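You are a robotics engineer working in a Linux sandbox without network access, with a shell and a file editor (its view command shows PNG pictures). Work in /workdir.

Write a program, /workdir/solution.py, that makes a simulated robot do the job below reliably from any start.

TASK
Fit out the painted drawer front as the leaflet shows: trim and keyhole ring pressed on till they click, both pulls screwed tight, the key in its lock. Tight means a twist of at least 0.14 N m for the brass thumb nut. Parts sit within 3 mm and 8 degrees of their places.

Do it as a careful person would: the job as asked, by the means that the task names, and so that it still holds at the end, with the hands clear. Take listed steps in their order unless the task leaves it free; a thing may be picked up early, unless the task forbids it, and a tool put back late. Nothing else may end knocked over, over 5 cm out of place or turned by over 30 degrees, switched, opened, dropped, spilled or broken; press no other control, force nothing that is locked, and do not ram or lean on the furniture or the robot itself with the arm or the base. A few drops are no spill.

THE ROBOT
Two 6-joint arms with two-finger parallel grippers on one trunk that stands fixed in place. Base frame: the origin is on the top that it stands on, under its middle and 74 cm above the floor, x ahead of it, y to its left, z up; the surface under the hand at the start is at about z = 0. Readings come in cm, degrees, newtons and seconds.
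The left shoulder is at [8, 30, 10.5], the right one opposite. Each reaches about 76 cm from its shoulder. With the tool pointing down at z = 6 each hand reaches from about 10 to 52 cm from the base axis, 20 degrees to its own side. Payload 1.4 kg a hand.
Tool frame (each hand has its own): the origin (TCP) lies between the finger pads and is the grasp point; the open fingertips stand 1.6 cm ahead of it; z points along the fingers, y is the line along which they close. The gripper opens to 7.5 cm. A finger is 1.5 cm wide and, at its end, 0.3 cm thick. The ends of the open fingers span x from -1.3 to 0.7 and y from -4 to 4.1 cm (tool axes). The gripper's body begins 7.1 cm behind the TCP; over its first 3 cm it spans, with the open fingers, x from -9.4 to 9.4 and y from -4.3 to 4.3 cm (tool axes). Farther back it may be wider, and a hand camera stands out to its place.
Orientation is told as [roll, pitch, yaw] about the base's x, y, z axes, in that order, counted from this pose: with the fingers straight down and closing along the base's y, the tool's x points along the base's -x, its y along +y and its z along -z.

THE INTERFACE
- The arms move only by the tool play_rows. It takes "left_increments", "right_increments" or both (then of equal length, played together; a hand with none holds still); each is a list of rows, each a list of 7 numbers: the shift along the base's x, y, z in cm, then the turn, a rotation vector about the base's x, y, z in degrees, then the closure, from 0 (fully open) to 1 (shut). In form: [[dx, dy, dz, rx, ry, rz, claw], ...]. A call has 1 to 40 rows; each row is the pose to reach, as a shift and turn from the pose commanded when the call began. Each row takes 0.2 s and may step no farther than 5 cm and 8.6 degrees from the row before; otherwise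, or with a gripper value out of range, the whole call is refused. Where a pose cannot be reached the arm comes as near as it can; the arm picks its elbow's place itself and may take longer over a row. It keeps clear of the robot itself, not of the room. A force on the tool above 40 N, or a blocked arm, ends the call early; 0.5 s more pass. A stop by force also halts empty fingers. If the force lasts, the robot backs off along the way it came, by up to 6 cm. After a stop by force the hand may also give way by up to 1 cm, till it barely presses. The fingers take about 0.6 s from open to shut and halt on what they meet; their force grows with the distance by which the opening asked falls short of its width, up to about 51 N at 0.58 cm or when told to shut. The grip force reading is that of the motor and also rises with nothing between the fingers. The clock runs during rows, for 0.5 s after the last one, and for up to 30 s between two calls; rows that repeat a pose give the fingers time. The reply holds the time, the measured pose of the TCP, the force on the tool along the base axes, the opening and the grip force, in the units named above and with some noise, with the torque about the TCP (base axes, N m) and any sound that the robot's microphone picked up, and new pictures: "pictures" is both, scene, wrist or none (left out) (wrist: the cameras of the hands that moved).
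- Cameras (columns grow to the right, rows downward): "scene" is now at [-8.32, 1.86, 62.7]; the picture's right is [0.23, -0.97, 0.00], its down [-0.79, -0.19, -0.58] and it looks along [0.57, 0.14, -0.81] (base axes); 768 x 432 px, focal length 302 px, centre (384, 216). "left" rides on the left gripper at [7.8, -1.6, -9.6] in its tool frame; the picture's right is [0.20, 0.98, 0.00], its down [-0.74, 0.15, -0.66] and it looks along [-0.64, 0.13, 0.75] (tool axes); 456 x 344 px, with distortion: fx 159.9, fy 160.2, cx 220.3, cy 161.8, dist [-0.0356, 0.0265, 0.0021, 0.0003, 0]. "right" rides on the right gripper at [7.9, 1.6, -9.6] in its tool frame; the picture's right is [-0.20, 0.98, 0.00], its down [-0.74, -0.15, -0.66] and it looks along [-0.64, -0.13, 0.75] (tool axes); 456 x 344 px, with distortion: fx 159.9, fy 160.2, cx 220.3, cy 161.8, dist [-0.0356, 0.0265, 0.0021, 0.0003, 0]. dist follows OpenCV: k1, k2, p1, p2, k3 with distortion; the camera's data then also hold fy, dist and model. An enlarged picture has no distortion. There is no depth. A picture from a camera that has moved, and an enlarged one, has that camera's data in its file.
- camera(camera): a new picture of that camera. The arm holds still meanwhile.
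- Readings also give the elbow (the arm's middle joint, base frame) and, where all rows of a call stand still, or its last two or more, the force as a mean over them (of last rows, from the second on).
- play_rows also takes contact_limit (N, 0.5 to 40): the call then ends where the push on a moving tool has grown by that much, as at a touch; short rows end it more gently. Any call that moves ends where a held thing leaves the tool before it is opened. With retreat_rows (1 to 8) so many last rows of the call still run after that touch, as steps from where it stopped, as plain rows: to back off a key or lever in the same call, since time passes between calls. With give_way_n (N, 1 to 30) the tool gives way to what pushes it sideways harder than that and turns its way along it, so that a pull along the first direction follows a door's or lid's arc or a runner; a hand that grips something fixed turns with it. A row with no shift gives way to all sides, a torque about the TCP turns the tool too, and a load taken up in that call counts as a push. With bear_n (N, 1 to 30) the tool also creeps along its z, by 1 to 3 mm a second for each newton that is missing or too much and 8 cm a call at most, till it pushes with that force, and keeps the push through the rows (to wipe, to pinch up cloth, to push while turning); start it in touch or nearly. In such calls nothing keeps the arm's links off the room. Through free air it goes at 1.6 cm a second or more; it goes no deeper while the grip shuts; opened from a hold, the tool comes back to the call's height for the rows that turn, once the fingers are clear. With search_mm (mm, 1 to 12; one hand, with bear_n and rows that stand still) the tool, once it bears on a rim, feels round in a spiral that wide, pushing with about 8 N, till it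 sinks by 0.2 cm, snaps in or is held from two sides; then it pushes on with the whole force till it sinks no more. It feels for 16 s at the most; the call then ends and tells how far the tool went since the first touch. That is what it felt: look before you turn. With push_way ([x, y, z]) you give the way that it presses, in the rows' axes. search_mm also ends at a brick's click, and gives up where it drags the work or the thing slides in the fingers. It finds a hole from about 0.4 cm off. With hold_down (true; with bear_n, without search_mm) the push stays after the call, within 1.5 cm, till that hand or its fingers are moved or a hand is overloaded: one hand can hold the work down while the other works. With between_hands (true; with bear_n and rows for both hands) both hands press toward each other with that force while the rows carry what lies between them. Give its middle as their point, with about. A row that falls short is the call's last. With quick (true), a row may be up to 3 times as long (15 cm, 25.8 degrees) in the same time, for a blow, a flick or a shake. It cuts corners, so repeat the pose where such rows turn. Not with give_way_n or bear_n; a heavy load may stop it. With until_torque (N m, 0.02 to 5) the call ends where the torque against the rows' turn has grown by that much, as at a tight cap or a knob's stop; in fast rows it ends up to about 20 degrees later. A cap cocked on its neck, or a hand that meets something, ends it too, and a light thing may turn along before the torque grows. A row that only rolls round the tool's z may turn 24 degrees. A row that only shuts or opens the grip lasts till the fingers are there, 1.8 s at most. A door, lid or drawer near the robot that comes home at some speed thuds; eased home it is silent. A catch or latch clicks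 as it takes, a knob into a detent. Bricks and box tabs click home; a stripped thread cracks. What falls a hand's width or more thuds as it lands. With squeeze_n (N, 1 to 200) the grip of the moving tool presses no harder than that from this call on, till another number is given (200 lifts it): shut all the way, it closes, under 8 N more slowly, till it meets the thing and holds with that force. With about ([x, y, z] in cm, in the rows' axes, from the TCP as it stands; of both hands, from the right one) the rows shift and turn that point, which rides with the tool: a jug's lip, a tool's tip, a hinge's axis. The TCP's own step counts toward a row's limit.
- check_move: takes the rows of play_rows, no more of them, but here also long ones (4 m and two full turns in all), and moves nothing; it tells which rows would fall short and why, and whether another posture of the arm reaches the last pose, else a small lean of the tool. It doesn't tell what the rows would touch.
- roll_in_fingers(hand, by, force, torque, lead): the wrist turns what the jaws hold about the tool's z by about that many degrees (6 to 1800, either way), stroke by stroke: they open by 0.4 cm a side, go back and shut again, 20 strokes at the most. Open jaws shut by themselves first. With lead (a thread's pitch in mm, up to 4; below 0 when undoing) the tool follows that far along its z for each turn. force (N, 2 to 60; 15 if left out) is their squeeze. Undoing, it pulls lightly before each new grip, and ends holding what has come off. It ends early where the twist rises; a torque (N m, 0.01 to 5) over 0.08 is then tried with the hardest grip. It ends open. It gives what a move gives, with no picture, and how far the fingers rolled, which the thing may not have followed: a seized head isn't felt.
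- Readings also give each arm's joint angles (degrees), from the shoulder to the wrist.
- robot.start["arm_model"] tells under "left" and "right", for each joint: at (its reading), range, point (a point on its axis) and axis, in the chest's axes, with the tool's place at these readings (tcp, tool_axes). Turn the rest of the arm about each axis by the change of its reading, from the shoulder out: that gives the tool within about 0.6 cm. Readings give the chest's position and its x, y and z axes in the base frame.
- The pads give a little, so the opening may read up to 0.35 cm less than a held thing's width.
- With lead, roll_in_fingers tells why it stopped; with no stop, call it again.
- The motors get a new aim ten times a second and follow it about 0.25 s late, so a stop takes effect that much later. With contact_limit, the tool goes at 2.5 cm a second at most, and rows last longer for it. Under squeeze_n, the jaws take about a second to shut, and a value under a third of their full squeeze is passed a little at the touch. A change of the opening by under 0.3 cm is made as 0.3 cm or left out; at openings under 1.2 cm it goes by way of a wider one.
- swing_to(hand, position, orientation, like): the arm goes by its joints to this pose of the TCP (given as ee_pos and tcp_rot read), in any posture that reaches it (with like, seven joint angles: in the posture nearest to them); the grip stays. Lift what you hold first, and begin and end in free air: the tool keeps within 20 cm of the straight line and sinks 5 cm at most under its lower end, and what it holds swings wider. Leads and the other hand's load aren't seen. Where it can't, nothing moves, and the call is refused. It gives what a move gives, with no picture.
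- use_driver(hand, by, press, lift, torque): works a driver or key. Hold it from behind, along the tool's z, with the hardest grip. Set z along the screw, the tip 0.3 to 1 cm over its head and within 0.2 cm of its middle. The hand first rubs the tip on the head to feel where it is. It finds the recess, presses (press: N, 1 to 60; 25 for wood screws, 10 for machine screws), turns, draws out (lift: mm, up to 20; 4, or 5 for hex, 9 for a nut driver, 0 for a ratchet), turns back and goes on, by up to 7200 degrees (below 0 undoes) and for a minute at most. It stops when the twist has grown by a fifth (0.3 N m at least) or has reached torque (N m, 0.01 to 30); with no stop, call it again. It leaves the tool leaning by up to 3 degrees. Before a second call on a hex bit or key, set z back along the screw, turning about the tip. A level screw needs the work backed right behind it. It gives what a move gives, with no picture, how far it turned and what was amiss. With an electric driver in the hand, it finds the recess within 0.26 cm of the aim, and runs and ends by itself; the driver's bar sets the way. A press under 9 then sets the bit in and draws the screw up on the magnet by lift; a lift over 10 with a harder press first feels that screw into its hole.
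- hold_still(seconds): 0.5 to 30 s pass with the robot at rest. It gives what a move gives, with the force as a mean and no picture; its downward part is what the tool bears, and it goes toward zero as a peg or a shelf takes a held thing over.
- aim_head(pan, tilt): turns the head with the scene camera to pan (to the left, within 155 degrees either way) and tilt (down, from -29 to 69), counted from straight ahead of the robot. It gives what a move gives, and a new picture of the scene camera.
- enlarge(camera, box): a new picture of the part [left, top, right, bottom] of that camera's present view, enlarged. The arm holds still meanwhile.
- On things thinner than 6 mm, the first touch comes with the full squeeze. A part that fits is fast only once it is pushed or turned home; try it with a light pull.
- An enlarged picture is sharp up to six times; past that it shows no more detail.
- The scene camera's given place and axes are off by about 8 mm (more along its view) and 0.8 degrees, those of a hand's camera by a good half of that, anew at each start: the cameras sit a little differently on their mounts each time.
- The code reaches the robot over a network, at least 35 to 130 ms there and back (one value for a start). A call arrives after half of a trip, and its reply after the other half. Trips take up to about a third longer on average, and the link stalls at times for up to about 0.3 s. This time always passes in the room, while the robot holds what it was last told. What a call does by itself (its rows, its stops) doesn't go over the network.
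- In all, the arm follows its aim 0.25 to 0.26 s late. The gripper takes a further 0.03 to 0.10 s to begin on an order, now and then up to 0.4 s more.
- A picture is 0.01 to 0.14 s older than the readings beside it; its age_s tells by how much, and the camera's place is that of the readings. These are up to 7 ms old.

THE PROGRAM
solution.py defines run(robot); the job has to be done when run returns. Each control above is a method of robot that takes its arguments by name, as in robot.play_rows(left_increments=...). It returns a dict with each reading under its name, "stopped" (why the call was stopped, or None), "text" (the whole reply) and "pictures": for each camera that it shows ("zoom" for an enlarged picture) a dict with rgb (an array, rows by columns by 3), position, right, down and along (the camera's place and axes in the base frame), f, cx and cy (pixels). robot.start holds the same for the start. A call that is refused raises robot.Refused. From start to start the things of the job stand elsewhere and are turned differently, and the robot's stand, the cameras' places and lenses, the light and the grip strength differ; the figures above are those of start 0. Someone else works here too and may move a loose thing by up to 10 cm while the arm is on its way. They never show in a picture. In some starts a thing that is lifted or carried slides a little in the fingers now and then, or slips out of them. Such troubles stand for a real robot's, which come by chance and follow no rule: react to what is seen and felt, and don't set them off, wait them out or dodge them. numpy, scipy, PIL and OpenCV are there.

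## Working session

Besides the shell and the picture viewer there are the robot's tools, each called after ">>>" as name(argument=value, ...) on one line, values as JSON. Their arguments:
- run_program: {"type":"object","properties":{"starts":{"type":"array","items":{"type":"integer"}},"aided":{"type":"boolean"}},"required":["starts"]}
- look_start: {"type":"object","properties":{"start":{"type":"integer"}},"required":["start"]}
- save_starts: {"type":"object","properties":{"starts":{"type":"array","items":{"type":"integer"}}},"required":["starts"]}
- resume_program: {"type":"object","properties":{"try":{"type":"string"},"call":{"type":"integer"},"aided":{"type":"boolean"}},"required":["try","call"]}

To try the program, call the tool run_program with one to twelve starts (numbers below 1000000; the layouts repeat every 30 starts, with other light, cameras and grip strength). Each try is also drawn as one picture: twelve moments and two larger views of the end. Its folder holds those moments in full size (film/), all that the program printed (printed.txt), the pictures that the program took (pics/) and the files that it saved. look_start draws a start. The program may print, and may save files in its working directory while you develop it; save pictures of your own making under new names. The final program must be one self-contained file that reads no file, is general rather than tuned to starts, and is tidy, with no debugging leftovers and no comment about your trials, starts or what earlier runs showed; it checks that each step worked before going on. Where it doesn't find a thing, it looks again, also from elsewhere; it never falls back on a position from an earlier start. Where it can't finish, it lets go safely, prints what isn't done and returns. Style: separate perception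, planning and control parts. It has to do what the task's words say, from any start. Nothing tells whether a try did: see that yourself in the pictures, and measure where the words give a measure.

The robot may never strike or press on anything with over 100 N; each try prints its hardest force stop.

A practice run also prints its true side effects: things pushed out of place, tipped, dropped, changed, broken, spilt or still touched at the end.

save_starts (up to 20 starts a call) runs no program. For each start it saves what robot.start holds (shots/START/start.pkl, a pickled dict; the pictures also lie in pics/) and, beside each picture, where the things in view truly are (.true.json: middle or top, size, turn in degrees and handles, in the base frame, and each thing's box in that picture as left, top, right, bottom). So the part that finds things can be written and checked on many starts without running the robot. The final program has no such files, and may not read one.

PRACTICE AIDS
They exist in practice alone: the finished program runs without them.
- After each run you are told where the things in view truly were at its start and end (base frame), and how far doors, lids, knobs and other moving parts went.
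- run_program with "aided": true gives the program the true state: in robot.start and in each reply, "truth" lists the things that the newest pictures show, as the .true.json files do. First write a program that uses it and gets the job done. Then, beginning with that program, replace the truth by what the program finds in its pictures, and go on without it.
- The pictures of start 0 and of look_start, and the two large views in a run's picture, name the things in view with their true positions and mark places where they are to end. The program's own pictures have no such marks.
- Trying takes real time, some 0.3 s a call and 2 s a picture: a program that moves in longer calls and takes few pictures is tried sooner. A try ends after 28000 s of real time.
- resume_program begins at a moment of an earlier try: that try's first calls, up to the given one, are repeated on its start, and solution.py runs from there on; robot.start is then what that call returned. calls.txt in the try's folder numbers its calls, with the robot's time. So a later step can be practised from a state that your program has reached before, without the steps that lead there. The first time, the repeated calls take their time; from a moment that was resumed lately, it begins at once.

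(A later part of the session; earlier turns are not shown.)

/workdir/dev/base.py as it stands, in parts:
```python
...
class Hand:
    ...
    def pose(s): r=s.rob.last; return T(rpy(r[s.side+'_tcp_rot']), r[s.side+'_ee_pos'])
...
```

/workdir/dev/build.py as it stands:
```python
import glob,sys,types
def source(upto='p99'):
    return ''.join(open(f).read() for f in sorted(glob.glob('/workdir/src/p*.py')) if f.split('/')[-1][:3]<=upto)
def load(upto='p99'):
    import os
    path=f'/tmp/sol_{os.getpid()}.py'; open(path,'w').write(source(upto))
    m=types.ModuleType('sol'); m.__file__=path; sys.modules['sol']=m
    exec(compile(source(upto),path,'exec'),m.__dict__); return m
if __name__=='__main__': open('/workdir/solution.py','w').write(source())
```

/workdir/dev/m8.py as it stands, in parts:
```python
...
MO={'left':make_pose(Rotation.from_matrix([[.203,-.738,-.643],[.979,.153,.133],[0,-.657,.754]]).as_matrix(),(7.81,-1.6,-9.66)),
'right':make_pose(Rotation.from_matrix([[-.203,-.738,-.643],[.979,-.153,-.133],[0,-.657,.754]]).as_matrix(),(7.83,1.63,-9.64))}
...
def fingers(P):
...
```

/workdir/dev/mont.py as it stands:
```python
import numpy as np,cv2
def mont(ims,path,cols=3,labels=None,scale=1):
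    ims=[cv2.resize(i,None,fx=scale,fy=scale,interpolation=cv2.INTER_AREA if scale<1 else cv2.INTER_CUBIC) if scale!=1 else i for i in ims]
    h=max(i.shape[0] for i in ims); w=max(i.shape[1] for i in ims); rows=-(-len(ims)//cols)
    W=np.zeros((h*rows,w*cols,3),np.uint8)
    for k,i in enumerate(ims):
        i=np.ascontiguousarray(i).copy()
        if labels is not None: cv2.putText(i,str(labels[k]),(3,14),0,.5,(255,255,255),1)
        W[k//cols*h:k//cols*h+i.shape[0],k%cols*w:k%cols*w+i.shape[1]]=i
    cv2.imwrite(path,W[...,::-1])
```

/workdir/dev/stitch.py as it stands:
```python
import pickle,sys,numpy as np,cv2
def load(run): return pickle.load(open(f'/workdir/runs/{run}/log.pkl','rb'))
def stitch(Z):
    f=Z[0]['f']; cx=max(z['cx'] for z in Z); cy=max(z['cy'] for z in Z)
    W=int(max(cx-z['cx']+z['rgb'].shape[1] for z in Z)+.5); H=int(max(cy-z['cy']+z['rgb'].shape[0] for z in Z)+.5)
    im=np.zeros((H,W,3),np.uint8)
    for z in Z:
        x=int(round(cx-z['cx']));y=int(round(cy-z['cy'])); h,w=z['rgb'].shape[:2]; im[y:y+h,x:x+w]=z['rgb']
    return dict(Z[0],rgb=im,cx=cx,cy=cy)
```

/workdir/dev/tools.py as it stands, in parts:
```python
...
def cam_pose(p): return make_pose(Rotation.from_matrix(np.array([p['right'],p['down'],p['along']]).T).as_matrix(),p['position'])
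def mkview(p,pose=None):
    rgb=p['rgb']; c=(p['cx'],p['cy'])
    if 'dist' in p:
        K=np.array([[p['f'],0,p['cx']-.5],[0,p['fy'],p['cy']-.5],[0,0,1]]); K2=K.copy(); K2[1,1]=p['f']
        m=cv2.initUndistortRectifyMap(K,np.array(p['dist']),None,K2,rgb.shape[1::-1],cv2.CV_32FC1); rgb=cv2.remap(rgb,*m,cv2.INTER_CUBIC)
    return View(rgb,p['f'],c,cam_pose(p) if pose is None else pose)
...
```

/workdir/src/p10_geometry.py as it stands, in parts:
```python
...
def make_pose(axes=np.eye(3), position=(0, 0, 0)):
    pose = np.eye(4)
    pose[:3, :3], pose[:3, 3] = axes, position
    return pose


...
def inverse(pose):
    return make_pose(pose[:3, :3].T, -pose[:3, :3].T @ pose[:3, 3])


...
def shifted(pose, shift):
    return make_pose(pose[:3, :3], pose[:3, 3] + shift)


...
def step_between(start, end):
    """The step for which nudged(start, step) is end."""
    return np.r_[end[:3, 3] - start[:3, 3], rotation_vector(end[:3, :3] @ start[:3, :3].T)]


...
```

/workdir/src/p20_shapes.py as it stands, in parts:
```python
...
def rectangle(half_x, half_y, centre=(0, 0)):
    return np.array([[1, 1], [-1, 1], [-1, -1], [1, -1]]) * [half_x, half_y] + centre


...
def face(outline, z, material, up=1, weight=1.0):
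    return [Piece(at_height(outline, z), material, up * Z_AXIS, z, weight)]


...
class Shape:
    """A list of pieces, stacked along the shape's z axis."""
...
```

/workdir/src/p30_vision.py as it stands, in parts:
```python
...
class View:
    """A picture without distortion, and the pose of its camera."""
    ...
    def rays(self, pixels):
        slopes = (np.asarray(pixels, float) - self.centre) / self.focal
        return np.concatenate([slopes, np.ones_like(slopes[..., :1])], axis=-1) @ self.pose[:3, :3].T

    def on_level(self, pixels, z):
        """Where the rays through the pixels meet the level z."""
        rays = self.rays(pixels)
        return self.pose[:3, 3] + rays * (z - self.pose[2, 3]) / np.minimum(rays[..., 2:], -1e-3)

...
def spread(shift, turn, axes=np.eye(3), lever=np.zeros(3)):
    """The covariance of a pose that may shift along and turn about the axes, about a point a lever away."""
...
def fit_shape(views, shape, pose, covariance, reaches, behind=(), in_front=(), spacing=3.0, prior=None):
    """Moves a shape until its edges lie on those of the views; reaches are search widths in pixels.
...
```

View /workdir/pics/w.png

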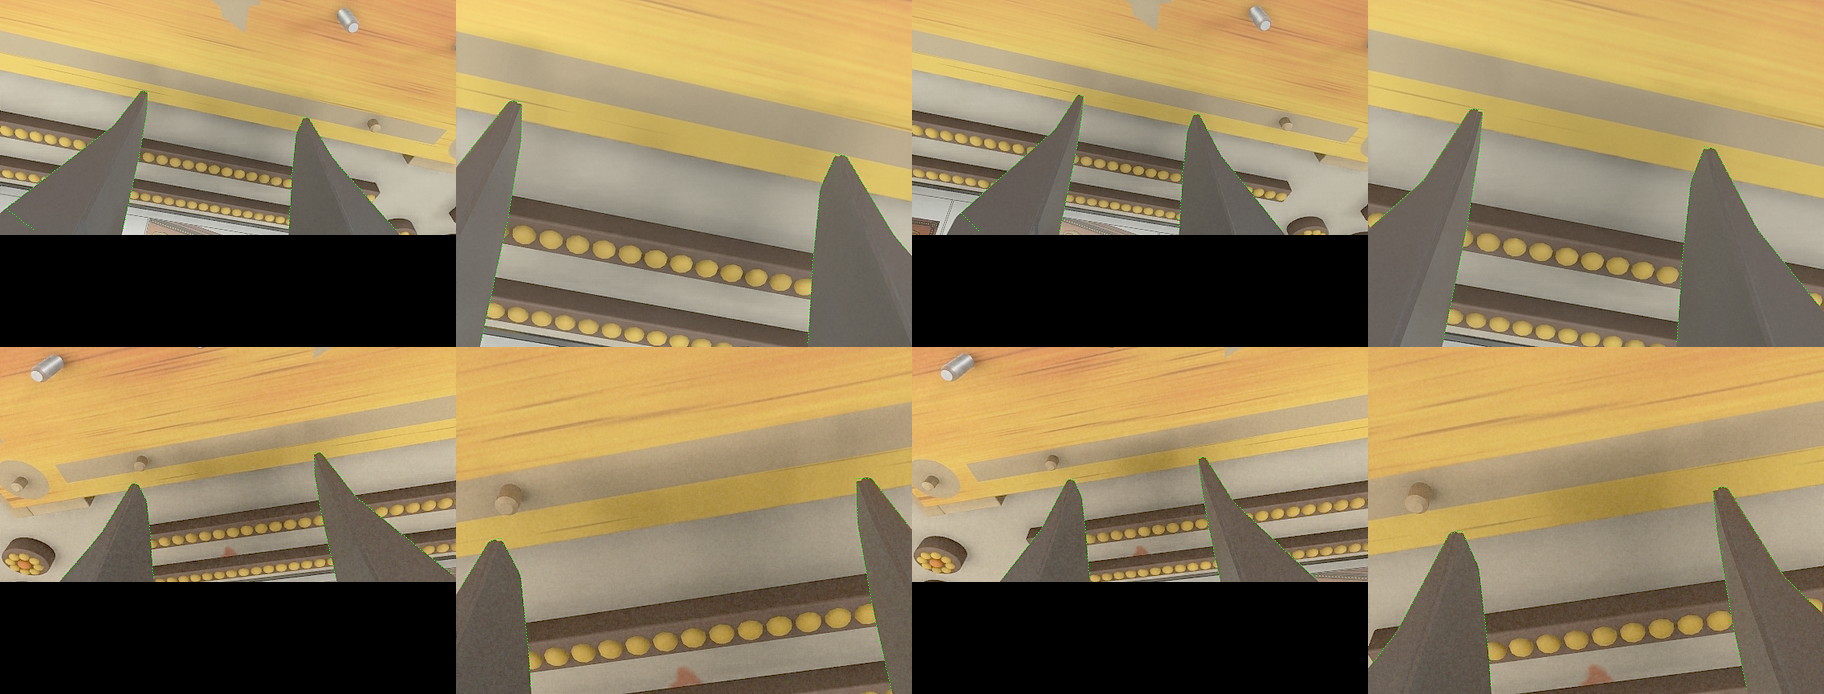

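```bash
cd /workdir && cat > dev/t.py <<'E'
from m8 import *
P,_=pickle.load(open('/workdir/pics/finger.pkl','rb'))
F=fingers({**P,'gap':7.5})[0]
bgs=Shape(face(rectangle(300,300),30,'sheet',-1))
def tool(o,side): return make_pose(Rotation.from_euler('xyz',o[side+'_tcp_rot'],degrees=True).as_matrix()@FINGERS_DOWN,o[side+'_ee_pos'])
R={'left':[],'right':[]}; M={'left':[],'right':[]}; ims=[]
for s in range(20):
    o=pickle.load(open(f'/workdir/shots/{s}/start.pkl','rb'))
    for side in R:
        m=inverse(tool(o,side))@cam_pose(o['pictures'][side]); M[side].append(step_between(MO[side],m))
        v=mkview(o['pictures'][side],MO[side]); v=View(v.rgb[:205],v.focal,v.centre,v.pose)
        best=None
        for d in ((0,0,0),(-.5,0,.6),(.5,0,-.6),(0,.5,0),(0,-.5,0)):
            f=fit_shape([v],F,shifted(np.eye(4),np.array(d)),spread(.6,.5,lever=MO[side][:3,3]),[10,7,5,3,2,2],behind=[(bgs,np.eye(4))],spacing=1.5,prior=np.eye(4))
            if best is None or f.match>best.match: best=f
        f=best; e=step_between(MO[side],inverse(f.pose)@MO[side])
        print(s,side,o[side+'_finger_gap'],o['pictures'][side]['f'],np.round(M[side][-1],2),np.round(e,2),round(f.match,2)); 
        if f.match>.6: R[side].append(np.r_[step_between(np.eye(4),f.pose),e])
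for side in R: print(side,len(R[side]),np.mean(R[side],0),np.std(R[side],0),np.mean(M[side],0),np.std(M[side],0),sep='\n')
E
cd dev && python3 t.py
```

```text
0 left 7.5 159.9 [-0.03 -0.05  0.01 -0.03  0.03  0.  ] [-0.18 -0.37 -0.26 -0.11 -0.32  0.11] 0.88
0 right 7.5 159.9 [-0.04  0.03  0.03 -0.03  0.07  0.03] [-0.45 -0.16 -0.79  0.47 -0.28 -0.24] 0.84
1 left 7.5 159.9 [ 0.1  -0.04 -0.03  0.03  0.11  0.08] [ 0.15 -0.11 -0.37 -0.19 -0.26  0.09] 0.87
1 right 7.5 159.9 [ 0.03 -0.07 -0.02  0.06  0.1   0.06] [-0.54 -0.    0.62  0.03 -0.25 -0.03] 0.89
2 left 7.49 159.9 [ 0.09  0.03 -0.02 -0.1   0.05  0.02] [ 0.19  0.41 -0.18 -0.44 -0.53 -0.06] 0.75
2 right 7.49 159.9 [ 0.09 -0.01 -0.   -0.04  0.03 -0.04] [-0.69 -0.44  0.54  0.15 -0.58  0.13] 0.77
3 left 7.5 159.9 [ 0.04 -0.07 -0.02 -0.03 -0.08  0.07] [-0.19  0.19 -0.52 -0.06 -0.19 -0.23] 0.86
3 right 7.5 159.9 [-0.   -0.07  0.   -0.03 -0.07  0.1 ] [ 0.43  0.49 -0.21  0.25 -0.05 -0.18] 0.89
4 left 7.51 159.9 [ 0.02 -0.11 -0.01  0.03  0.02 -0.04] [ 0.01 -0.25 -0.4   0.37 -0.21 -0.14] 0.94
4 right 7.51 159.9 [-0.08 -0.03 -0.    0.06  0.01 -0.04] [-0.94  0.15  0.48  0.09 -0.3  -0.08] 0.78
5 left 7.5 159.9 [-0.05  0.03  0.   -0.02 -0.04 -0.04] [-0.53 -0.05 -0.37  0.02 -0.28 -0.12] 0.69
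5 right 7.5 159.9 [-0.02  0.05 -0.01 -0.01  0.01 -0.01] [-0.11  0.25 -0.17 -0.07 -0.35  0.19] 0.94
6 left 7.49 159.9 [ 0.07  0.   -0.   -0.05  0.09  0.02] [-0.44 -0.33  0.24 -0.17 -0.51 -0.05] 0.96
6 right 7.49 159.9 [ 0.06 -0.   -0.01  0.03  0.05 -0.01] [-1.41 -0.62  0.74  0.32 -0.55 -0.09] 0.95
7 left 7.49 159.9 [ 0.04  0.03 -0.02  0.14  0.05 -0.01] [-0.78 -0.21  0.23  0.24 -0.42 -0.23] 0.85
7 right 7.49 159.9 [ 0.06 -0.02 -0.01  0.13  0.03 -0.05] [-0.94  0.14 -0.3   0.06 -0.48  0.11] 0.84
8 left 7.5 159.9 [ 0.09  0.06 -0.05  0.03  0.04 -0.03] [ 0.65 -0.12 -0.57  0.01 -0.18 -0.16] 0.96
8 right 7.5 159.9 [ 0.11  0.01  0.03 -0.05 -0.02 -0.02] [-0.8  -0.25  0.52  0.12 -0.49  0.08] 0.88
9 left 7.5 159.9 [-0.05  0.07 -0.04  0.01  0.    0.03] [-0.67 -0.18 -0.13 -0.01 -0.4  -0.04] 0.8
9 right 7.5 159.9 [-0.01  0.08  0.01 -0.04 -0.02  0.02] [-0.88  0.26  0.37  0.08 -0.31 -0.12] 0.75
10 left 7.49 159.9 [-0.09 -0.06 -0.    0.14 -0.05  0.03] [-0.33  0.34  0.7  -0.53 -0.24  0.02] 0.77
10 right 7.49 159.9 [-0.09  0.03  0.02  0.15 -0.04  0.01] [-1.35 -0.28  1.04  0.12 -0.2  -0.33] 0.81
11 left 7.5 159.9 [ 0.01 -0.1  -0.02 -0.03  0.09 -0.14] [-0.46 -0.03 -0.34 -0.53 -0.45  0.25] 0.86
11 right 7.5 159.9 [-0.08 -0.02  0.    0.02  0.03 -0.11] [-0.99 -0.2   0.77  0.14 -0.15 -0.08] 0.94
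12 left 7.5 159.9 [-0.02  0.03 -0.02  0.03  0.05 -0.08] [ 0.23 -0.07 -0.67 -0.38 -0.19  0.16] 0.93
12 right 7.5 159.9 [ 0.02  0.05 -0.01 -0.03 -0.04 -0.05] [-0.31  0.16  1.11 -0.04  0.03  0.  ] 0.83
13 left 7.5 159.9 [-0.39  0.08  0.33 -0.1  -0.04 -0.08] [ 0.44 -0.02 -0.84  0.17 -0.53 -0.18] 0.85
13 right 7.5 159.9 [-0.03  0.08 -0.01 -0.02  0.   -0.02] [ 0.02  0.12 -0.89 -0.35 -0.36  0.15] 0.91
14 left 7.52 159.9 [ 0.08 -0.01 -0.03  0.05 -0.01 -0.04] [-0.79  0.14 -0.26  0.01 -0.37 -0.34] 0.87
14 right 7.52 159.9 [ 0.06 -0.06 -0.01  0.04  0.02 -0.07] [-0.23  0.15  0.1   0.39 -0.42 -0.13] 0.84
15 left 7.51 159.9 [ 0.05 -0.08 -0.02  0.05 -0.06  0.11] [-0.95 -0.18  0.23 -0.24 -0.16 -0.05] 0.88
15 right 7.51 159.9 [-0.03 -0.06  0.01  0.05 -0.11  0.15] [-1.1   0.14 -0.13  0.25 -0.35 -0.19] 0.83
16 left 7.5 159.9 [ 0.03  0.08 -0.03  0.01 -0.03 -0.04] [ 0.1  -0.35  0.15 -0.68 -0.31  0.13] 0.87
16 right 7.5 159.9 [ 0.03 -0.    0.02 -0.05 -0.09 -0.07] [-0.51 -0.55  0.29  0.18 -0.33 -0.03] 0.84
17 left 7.49 159.9 [ 0.1  -0.01 -0.06  0.02  0.03  0.02] [-0.63 -0.08  0.07  0.16 -0.16 -0.29] 0.95
17 right 7.49 159.9 [ 0.07 -0.05 -0.02  0.08  0.02  0.01] [-0.31  0.08 -0.91  0.23 -0.33 -0.19] 0.9
18 left 7.51 159.9 [-0.02 -0.08 -0.05 -0.09  0.06  0.07] [-0.35  0.16 -0.75 -0.72 -0.69  0.23] 0.59
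18 right 7.51 159.9 [-0.08  0.01 -0.02 -0.01 -0.02  0.07] [-0.57 -0.47 -0.08  0.   -0.03 -0.07] 0.64
19 left 7.5 159.9 [-0.05 -0.06 -0.01 -0.01  0.13 -0.  ] [-0.72 -0.16  0.33 -0.13 -0.34 -0.23] 0.92
19 right 7.5 159.9 [-0.07  0.02  0.01 -0.02  0.09  0.03] [ 0.48  0.05 -0.49  0.42 -0.16 -0.33] 0.96
left
19
[ 0.313  0.045  0.2    0.13   0.317  0.073 -0.26  -0.076 -0.155 -0.13  -0.317 -0.073]
[0.448 0.227 0.384 0.275 0.123 0.159 0.45  0.21  0.384 0.275 0.123 0.159]
[ 0.001 -0.013 -0.004  0.004  0.022 -0.002]
[0.105 0.061 0.08  0.066 0.058 0.059]
right
20
[ 0.612  0.064 -0.091 -0.142  0.298  0.071 -0.56  -0.049  0.132  0.142 -0.298 -0.071]
[0.515 0.303 0.604 0.183 0.163 0.148 0.506 0.298 0.6   0.183 0.163 0.148]
[-0.    -0.002  0.002  0.016  0.003  0.   ]
[0.061 0.046 0.014 0.058 0.054 0.061]
```

```bash
cd /workdir
python3 - <<'E'
import json,glob,collections
n=collections.Counter()
for f in glob.glob('shots/*/pics/*.true.json'):
    d=json.load(open(f))
    for t in (d if isinstance(d,list) else d.get('things',[])): n[t['name']]+=1
print(n)
print(json.dumps(json.load(open('shots/0/pics/000_scene.true.json')))[:2500])
E
cd dev && cat > t.py <<'E'
from tools import *
ims=[]
for s in (0,5,8,11,14,15,17,19):
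    o=pickle.load(open(f'/workdir/shots/{s}/start.pkl','rb')); ims.append(o['pictures']['scene']['rgb'])
mont(ims,'/workdir/pics/w.png',2,labels=(0,5,8,11,14,15,17,19))
E
python3 t.py
```

```text
Counter({'corner rosette': 186, 'brass back plate': 120, 'brass bail pull': 120, 'long moulding': 120, 'short moulding': 120, 'brass thumb nut': 114, 'drawer key': 60, 'left carved leaf': 60, 'right carved leaf': 60})
{"time_s": 0.0, "things": [{"name": "brass back plate", "centre": [22.0, 36.5, 2.9], "size": [12.0, 3.8, 1.4], "yaw": -90.0, "tilt": 0, "foot_top_z": [2.2, 3.7], "box": [266, 224, 293, 241]}, {"name": "brass bail pull", "centre": [28.1, 35.5, 2.2], "size": [8.7, 5.9, 1.6], "yaw": -90.0, "tilt": 0, "foot_top_z": [1.4, 3.0], "box": [268, 200, 304, 224]}, {"name": "brass back plate", "centre": [22.0, -32.5, 2.9], "size": [12.0, 3.8, 1.4], "yaw": -90.0, "tilt": 0, "foot_top_z": [2.2, 3.7], "box": [551, 293, 613, 317]}, {"name": "brass bail pull", "centre": [28.1, -31.5, 2.2], "size": [8.7, 5.9, 1.6], "yaw": -90.0, "tilt": 0, "foot_top_z": [1.4, 3.0], "box": [552, 261, 593, 291]}, {"name": "drawer key", "centre": [49.5, -36.5, 4.3], "size": [2.4, 0.5, 5.8], "yaw": -90.0, "tilt": 0, "foot_top_z": [1.4, 7.2], "box": [587, 191, 600, 202]}, {"name": "long moulding", "centre": [43.8, 2.0, 2.1], "size": [40.0, 1.6, 1.4], "yaw": -90.0, "tilt": 0, "foot_top_z": [1.4, 2.8], "box": [356, 175, 510, 211]}, {"name": "short moulding", "centre": [40.0, 31.0, 2.1], "size": [1.6, 10.0, 1.4], "yaw": -90.0, "tilt": 0, "foot_top_z": [1.4, 2.8], "box": [310, 167, 329, 198]}, {"name": "left carved leaf", "centre": [35.6, 39.8, 2.0], "size": [4.1, 6.7, 1.3], "yaw": 154.0, "tilt": 0, "foot_top_z": [1.4, 2.7], "box": [269, 180, 297, 195]}, {"name": "corner rosette", "centre": [42.9, 25.6, 2.1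], "size": [3.4, 3.4, 1.4], "yaw": 111.0, "tilt": 0, "foot_top_z": [1.4, 2.9], "box": [336, 172, 349, 184]}, {"name": "corner rosette", "centre": [49.3, 33.5, 2.1], "size": [3.4, 3.4, 1.4], "yaw": -90.0, "tilt": 0, "foot_top_z": [1.4, 2.9], "box": [317, 151, 330, 162]}, {"name": "brass thumb nut", "centre": [44.5, 35.5, 2.6], "size": [2.2, 2.2, 2.4], "yaw": 90.0, "tilt": 0, "foot_top_z": [1.4, 3.8], "box": [306, 161, 315, 171]}, {"name": "brass thumb nut", "centre": [27.9, 46.6, 1.1], "size": [2.2, 2.2, 2.4], "yaw": 173.0, "tilt": 90, "foot_top_z": [-0.3, 2.4]}, {"name": "long moulding", "centre": [48.6, 2.0, 2.1], "size": [40.0, 1.6, 1.4], "yaw": -90.0, "tilt": 0, "foot_top_z": [1.4, 2.8], "box": [361, 162, 510, 197]}, {"name": "short moulding", "centre": [14.6, -20.5, 0.7], "size": [1.6, 10.0, 1.4], "yaw": -170.0, "tilt": 0, "foot_top_z": [0.0, 1.4], "box": [491, 322, 544, 335]}, {"name": "right carved leaf", "centre": [38.1, -38.1, 2.0], "size": [4.1, 6.7, 1.3], "yaw": -33.0, "tilt": 0, "foot_top_z": [1.4, 2.7], "box": [586, 230, 613, 259]}, {"name": "corner rosette", "centre": [44.0, -24.0, 2.1
```

View /workdir/pics/w.png

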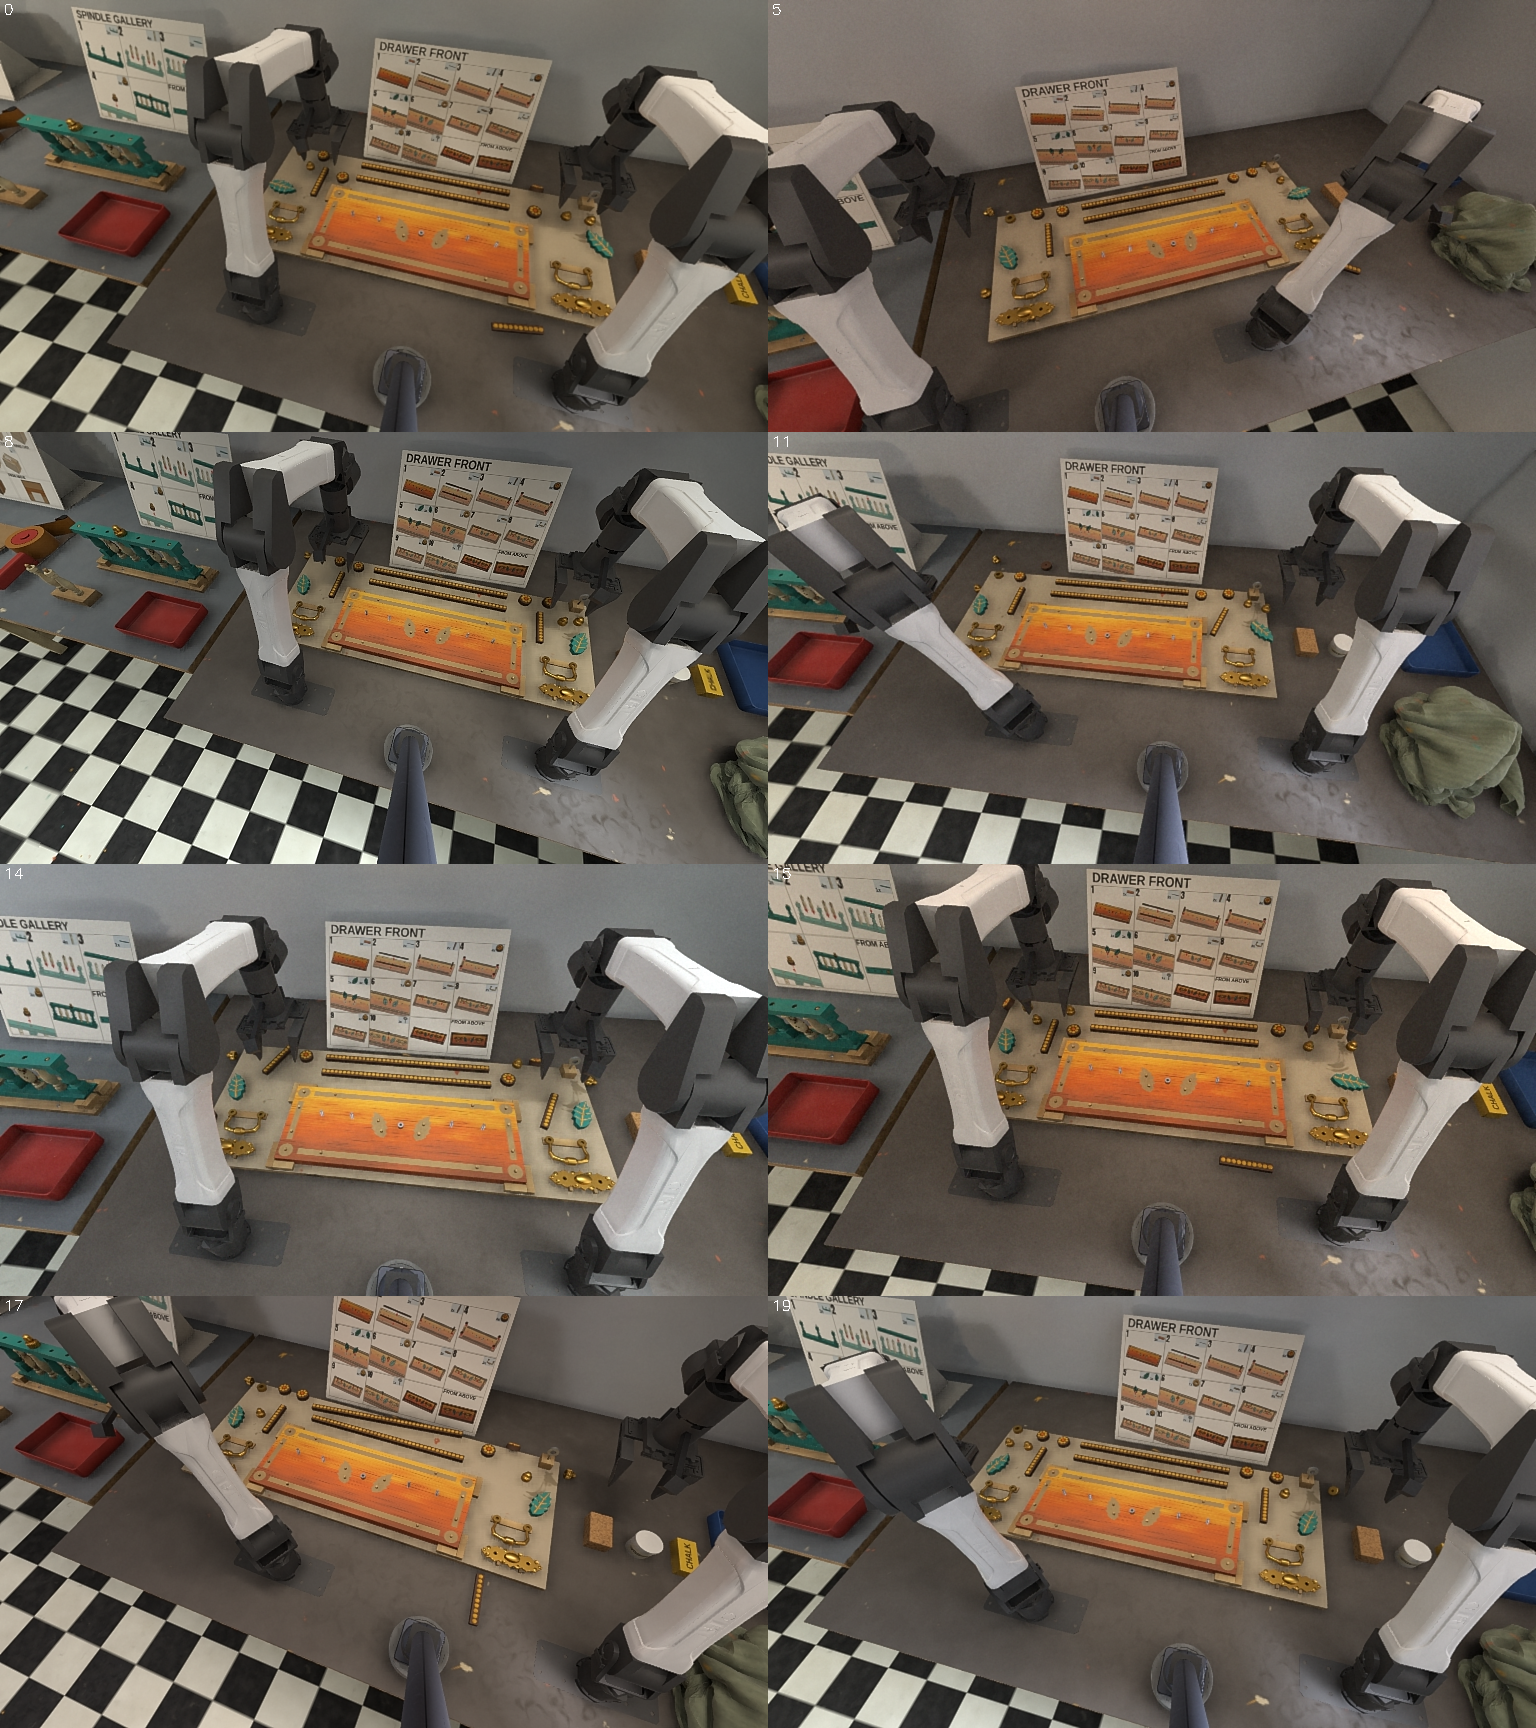

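```bash
cd /workdir/dev && cat > t.py <<'E'
from tools import *
import json
C={11:[(293,26),(449,35),(299,139),(433,153)],0:[(374,38),(552,60),(364,152),(517,181)],14:[(325,57),(511,66),(330,182),(492,193)],19:[(356,19),(537,39),(346,141),(501,169)],5:[(247,87),(410,67),(277,203),(417,177)]}
for s,c in C.items():
    o=pickle.load(open(f'/workdir/shots/{s}/start.pkl','rb')); v=mkview(o['pictures']['scene'])
    th=json.load(open(f'/workdir/shots/{s}/pics/000_scene.true.json'))['things']
    k=np.mean([t['centre'] for t in th if 'plate' in t['name']],0)+[7.24,0,0]; k[2]=0
    b=v.on_level(np.array(c[2:]),0); r=v.rays(np.array(c[:2])); t=v.pose[:3,3]+r*((b[:,1]-v.pose[1,3])/r[:,1])[:,None]
    print(s,k,(b-k).ravel().round(1),(t-k).ravel().round(1))
for s in range(20):
    th=json.load(open(f'/workdir/shots/{s}/pics/000_scene.true.json'))['things']
    k=np.mean([t['centre'] for t in th if 'plate' in t['name']],0)+[7.24,0,0]; k[2]=0
    print(s,k[:2].round(1),[(t['name'].split()[-1],*(np.array(t['centre'])-k).round(1).tolist(),t['tilt']) for t in th if t['tilt']>2 or t['foot_top_z'][0]<1])
E
python3 t.py
```

```text
11 [29.24 17.    0.  ] [ 25.3  18.8   0.   24.4 -23.4   0. ] [ 42.2  18.8  24.8  43.4 -23.4  24.4]
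0 [29.24  2.    0.  ] [ 28.   21.9   0.   26.7 -22.8   0. ] [ 42.7  21.9  26.1  44.6 -22.8  24.8]
14 [29.24  2.    0.  ] [ 24.8  19.4  -0.   24.9 -23.4   0. ] [ 36.6  19.4  27.8  42.2 -23.4  25.1]
19 [29.24 17.    0.  ] [ 28.3  12.3   0.   27.5 -32.   -0. ] [ 45.1  12.3  25.9  44.9 -32.   26. ]
5 [ 29.24 -18.     0.  ] [ 24.5  30.6   0.   23.9 -11.8   0. ] [ 44.3  30.6  24.5  36.7 -11.8  27.8]
0 [29.2  2. ] [('nut', -1.3, 44.6, 1.1, 90), ('moulding', -14.6, -22.5, 0.7, 0)]
1 [29.2 17. ] [('nut', 23.6, 26.6, 1.2, 0), ('nut', 20.5, 45.6, 1.0, 120)]
2 [24.2  7. ] [('nut', 14.6, 44.6, 1.1, 90)]
3 [29.2 12. ] [('nut', 15.1, 43.2, 1.2, 0)]
4 [29.2 22. ] [('nut', 17.6, 45.0, 0.9, 120)]
5 [ 29.2 -18. ] [('nut', 24.9, 44.6, 1.1, 90), ('nut', 0.6, 43.4, 1.2, 0), ('moulding', -13.8, -36.7, 1.4, 12)]
6 [29.2 22. ] [('nut', 19.9, 43.2, 1.2, 0)]
7 [29.2 12. ] [('nut', 24.7, 26.8, 1.1, 90)]
8 [29.2  2. ] [('nut', 21.0, 43.3, 1.2, 0)]
9 [24.2  7. ] [('nut', 20.1, 43.2, 1.2, 0)]
10 [24.2 12. ] [('nut', 22.3, 43.4, 1.1, 90)]
11 [29.2 17. ] [('rosette', 26.9, 25.8, 0.7, 180), ('nut', 27.6, 43.1, 0.9, 120), ('nut', 15.1, 43.3, 1.2, 0)]
12 [29.2  2. ] [('nut', 1.8, 47.4, 1.0, 120), ('moulding', -12.2, -29.4, 0.7, 0)]
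13 [29.2 12. ] [('nut', 1.0, 45.0, 0.9, 120)]
14 [29.2  2. ] [('nut', 18.6, 44.7, 1.1, 90), ('rosette', 23.4, -32.0, 1.5, 35)]
15 [29.2  2. ] [('rosette', 20.3, 42.9, 1.6, 38), ('moulding', -14.5, -16.6, 0.7, 0)]
16 [29.2 12. ] [('rosette', 23.2, 42.2, 1.6, 39), ('nut', -0.9, 45.5, 0.9, 120), ('rosette', 20.9, -43.0, 1.6, 35)]
17 [29.2 22. ] [('nut', 22.5, 44.5, 1.1, 90), ('moulding', -16.7, -30.1, 0.7, 0)]
18 [24.2 12. ] [('nut', -0.9, 45.0, 0.9, 120)]
19 [29.2 17. ] []
```

```bash
cd /workdir/dev && cat > t.py <<'E'
from tools import *
V={k:View(*v) for k,v in pickle.load(open('/workdir/pics/V7.pkl','rb')).items()}
ids=[3,32,28,4,33,9,16,31,17,23,51,55]
mont([V[i].rgb for i in ids],'/workdir/pics/w.png',4,labels=ids)
E
python3 t.py
```

```text
(no output)
```

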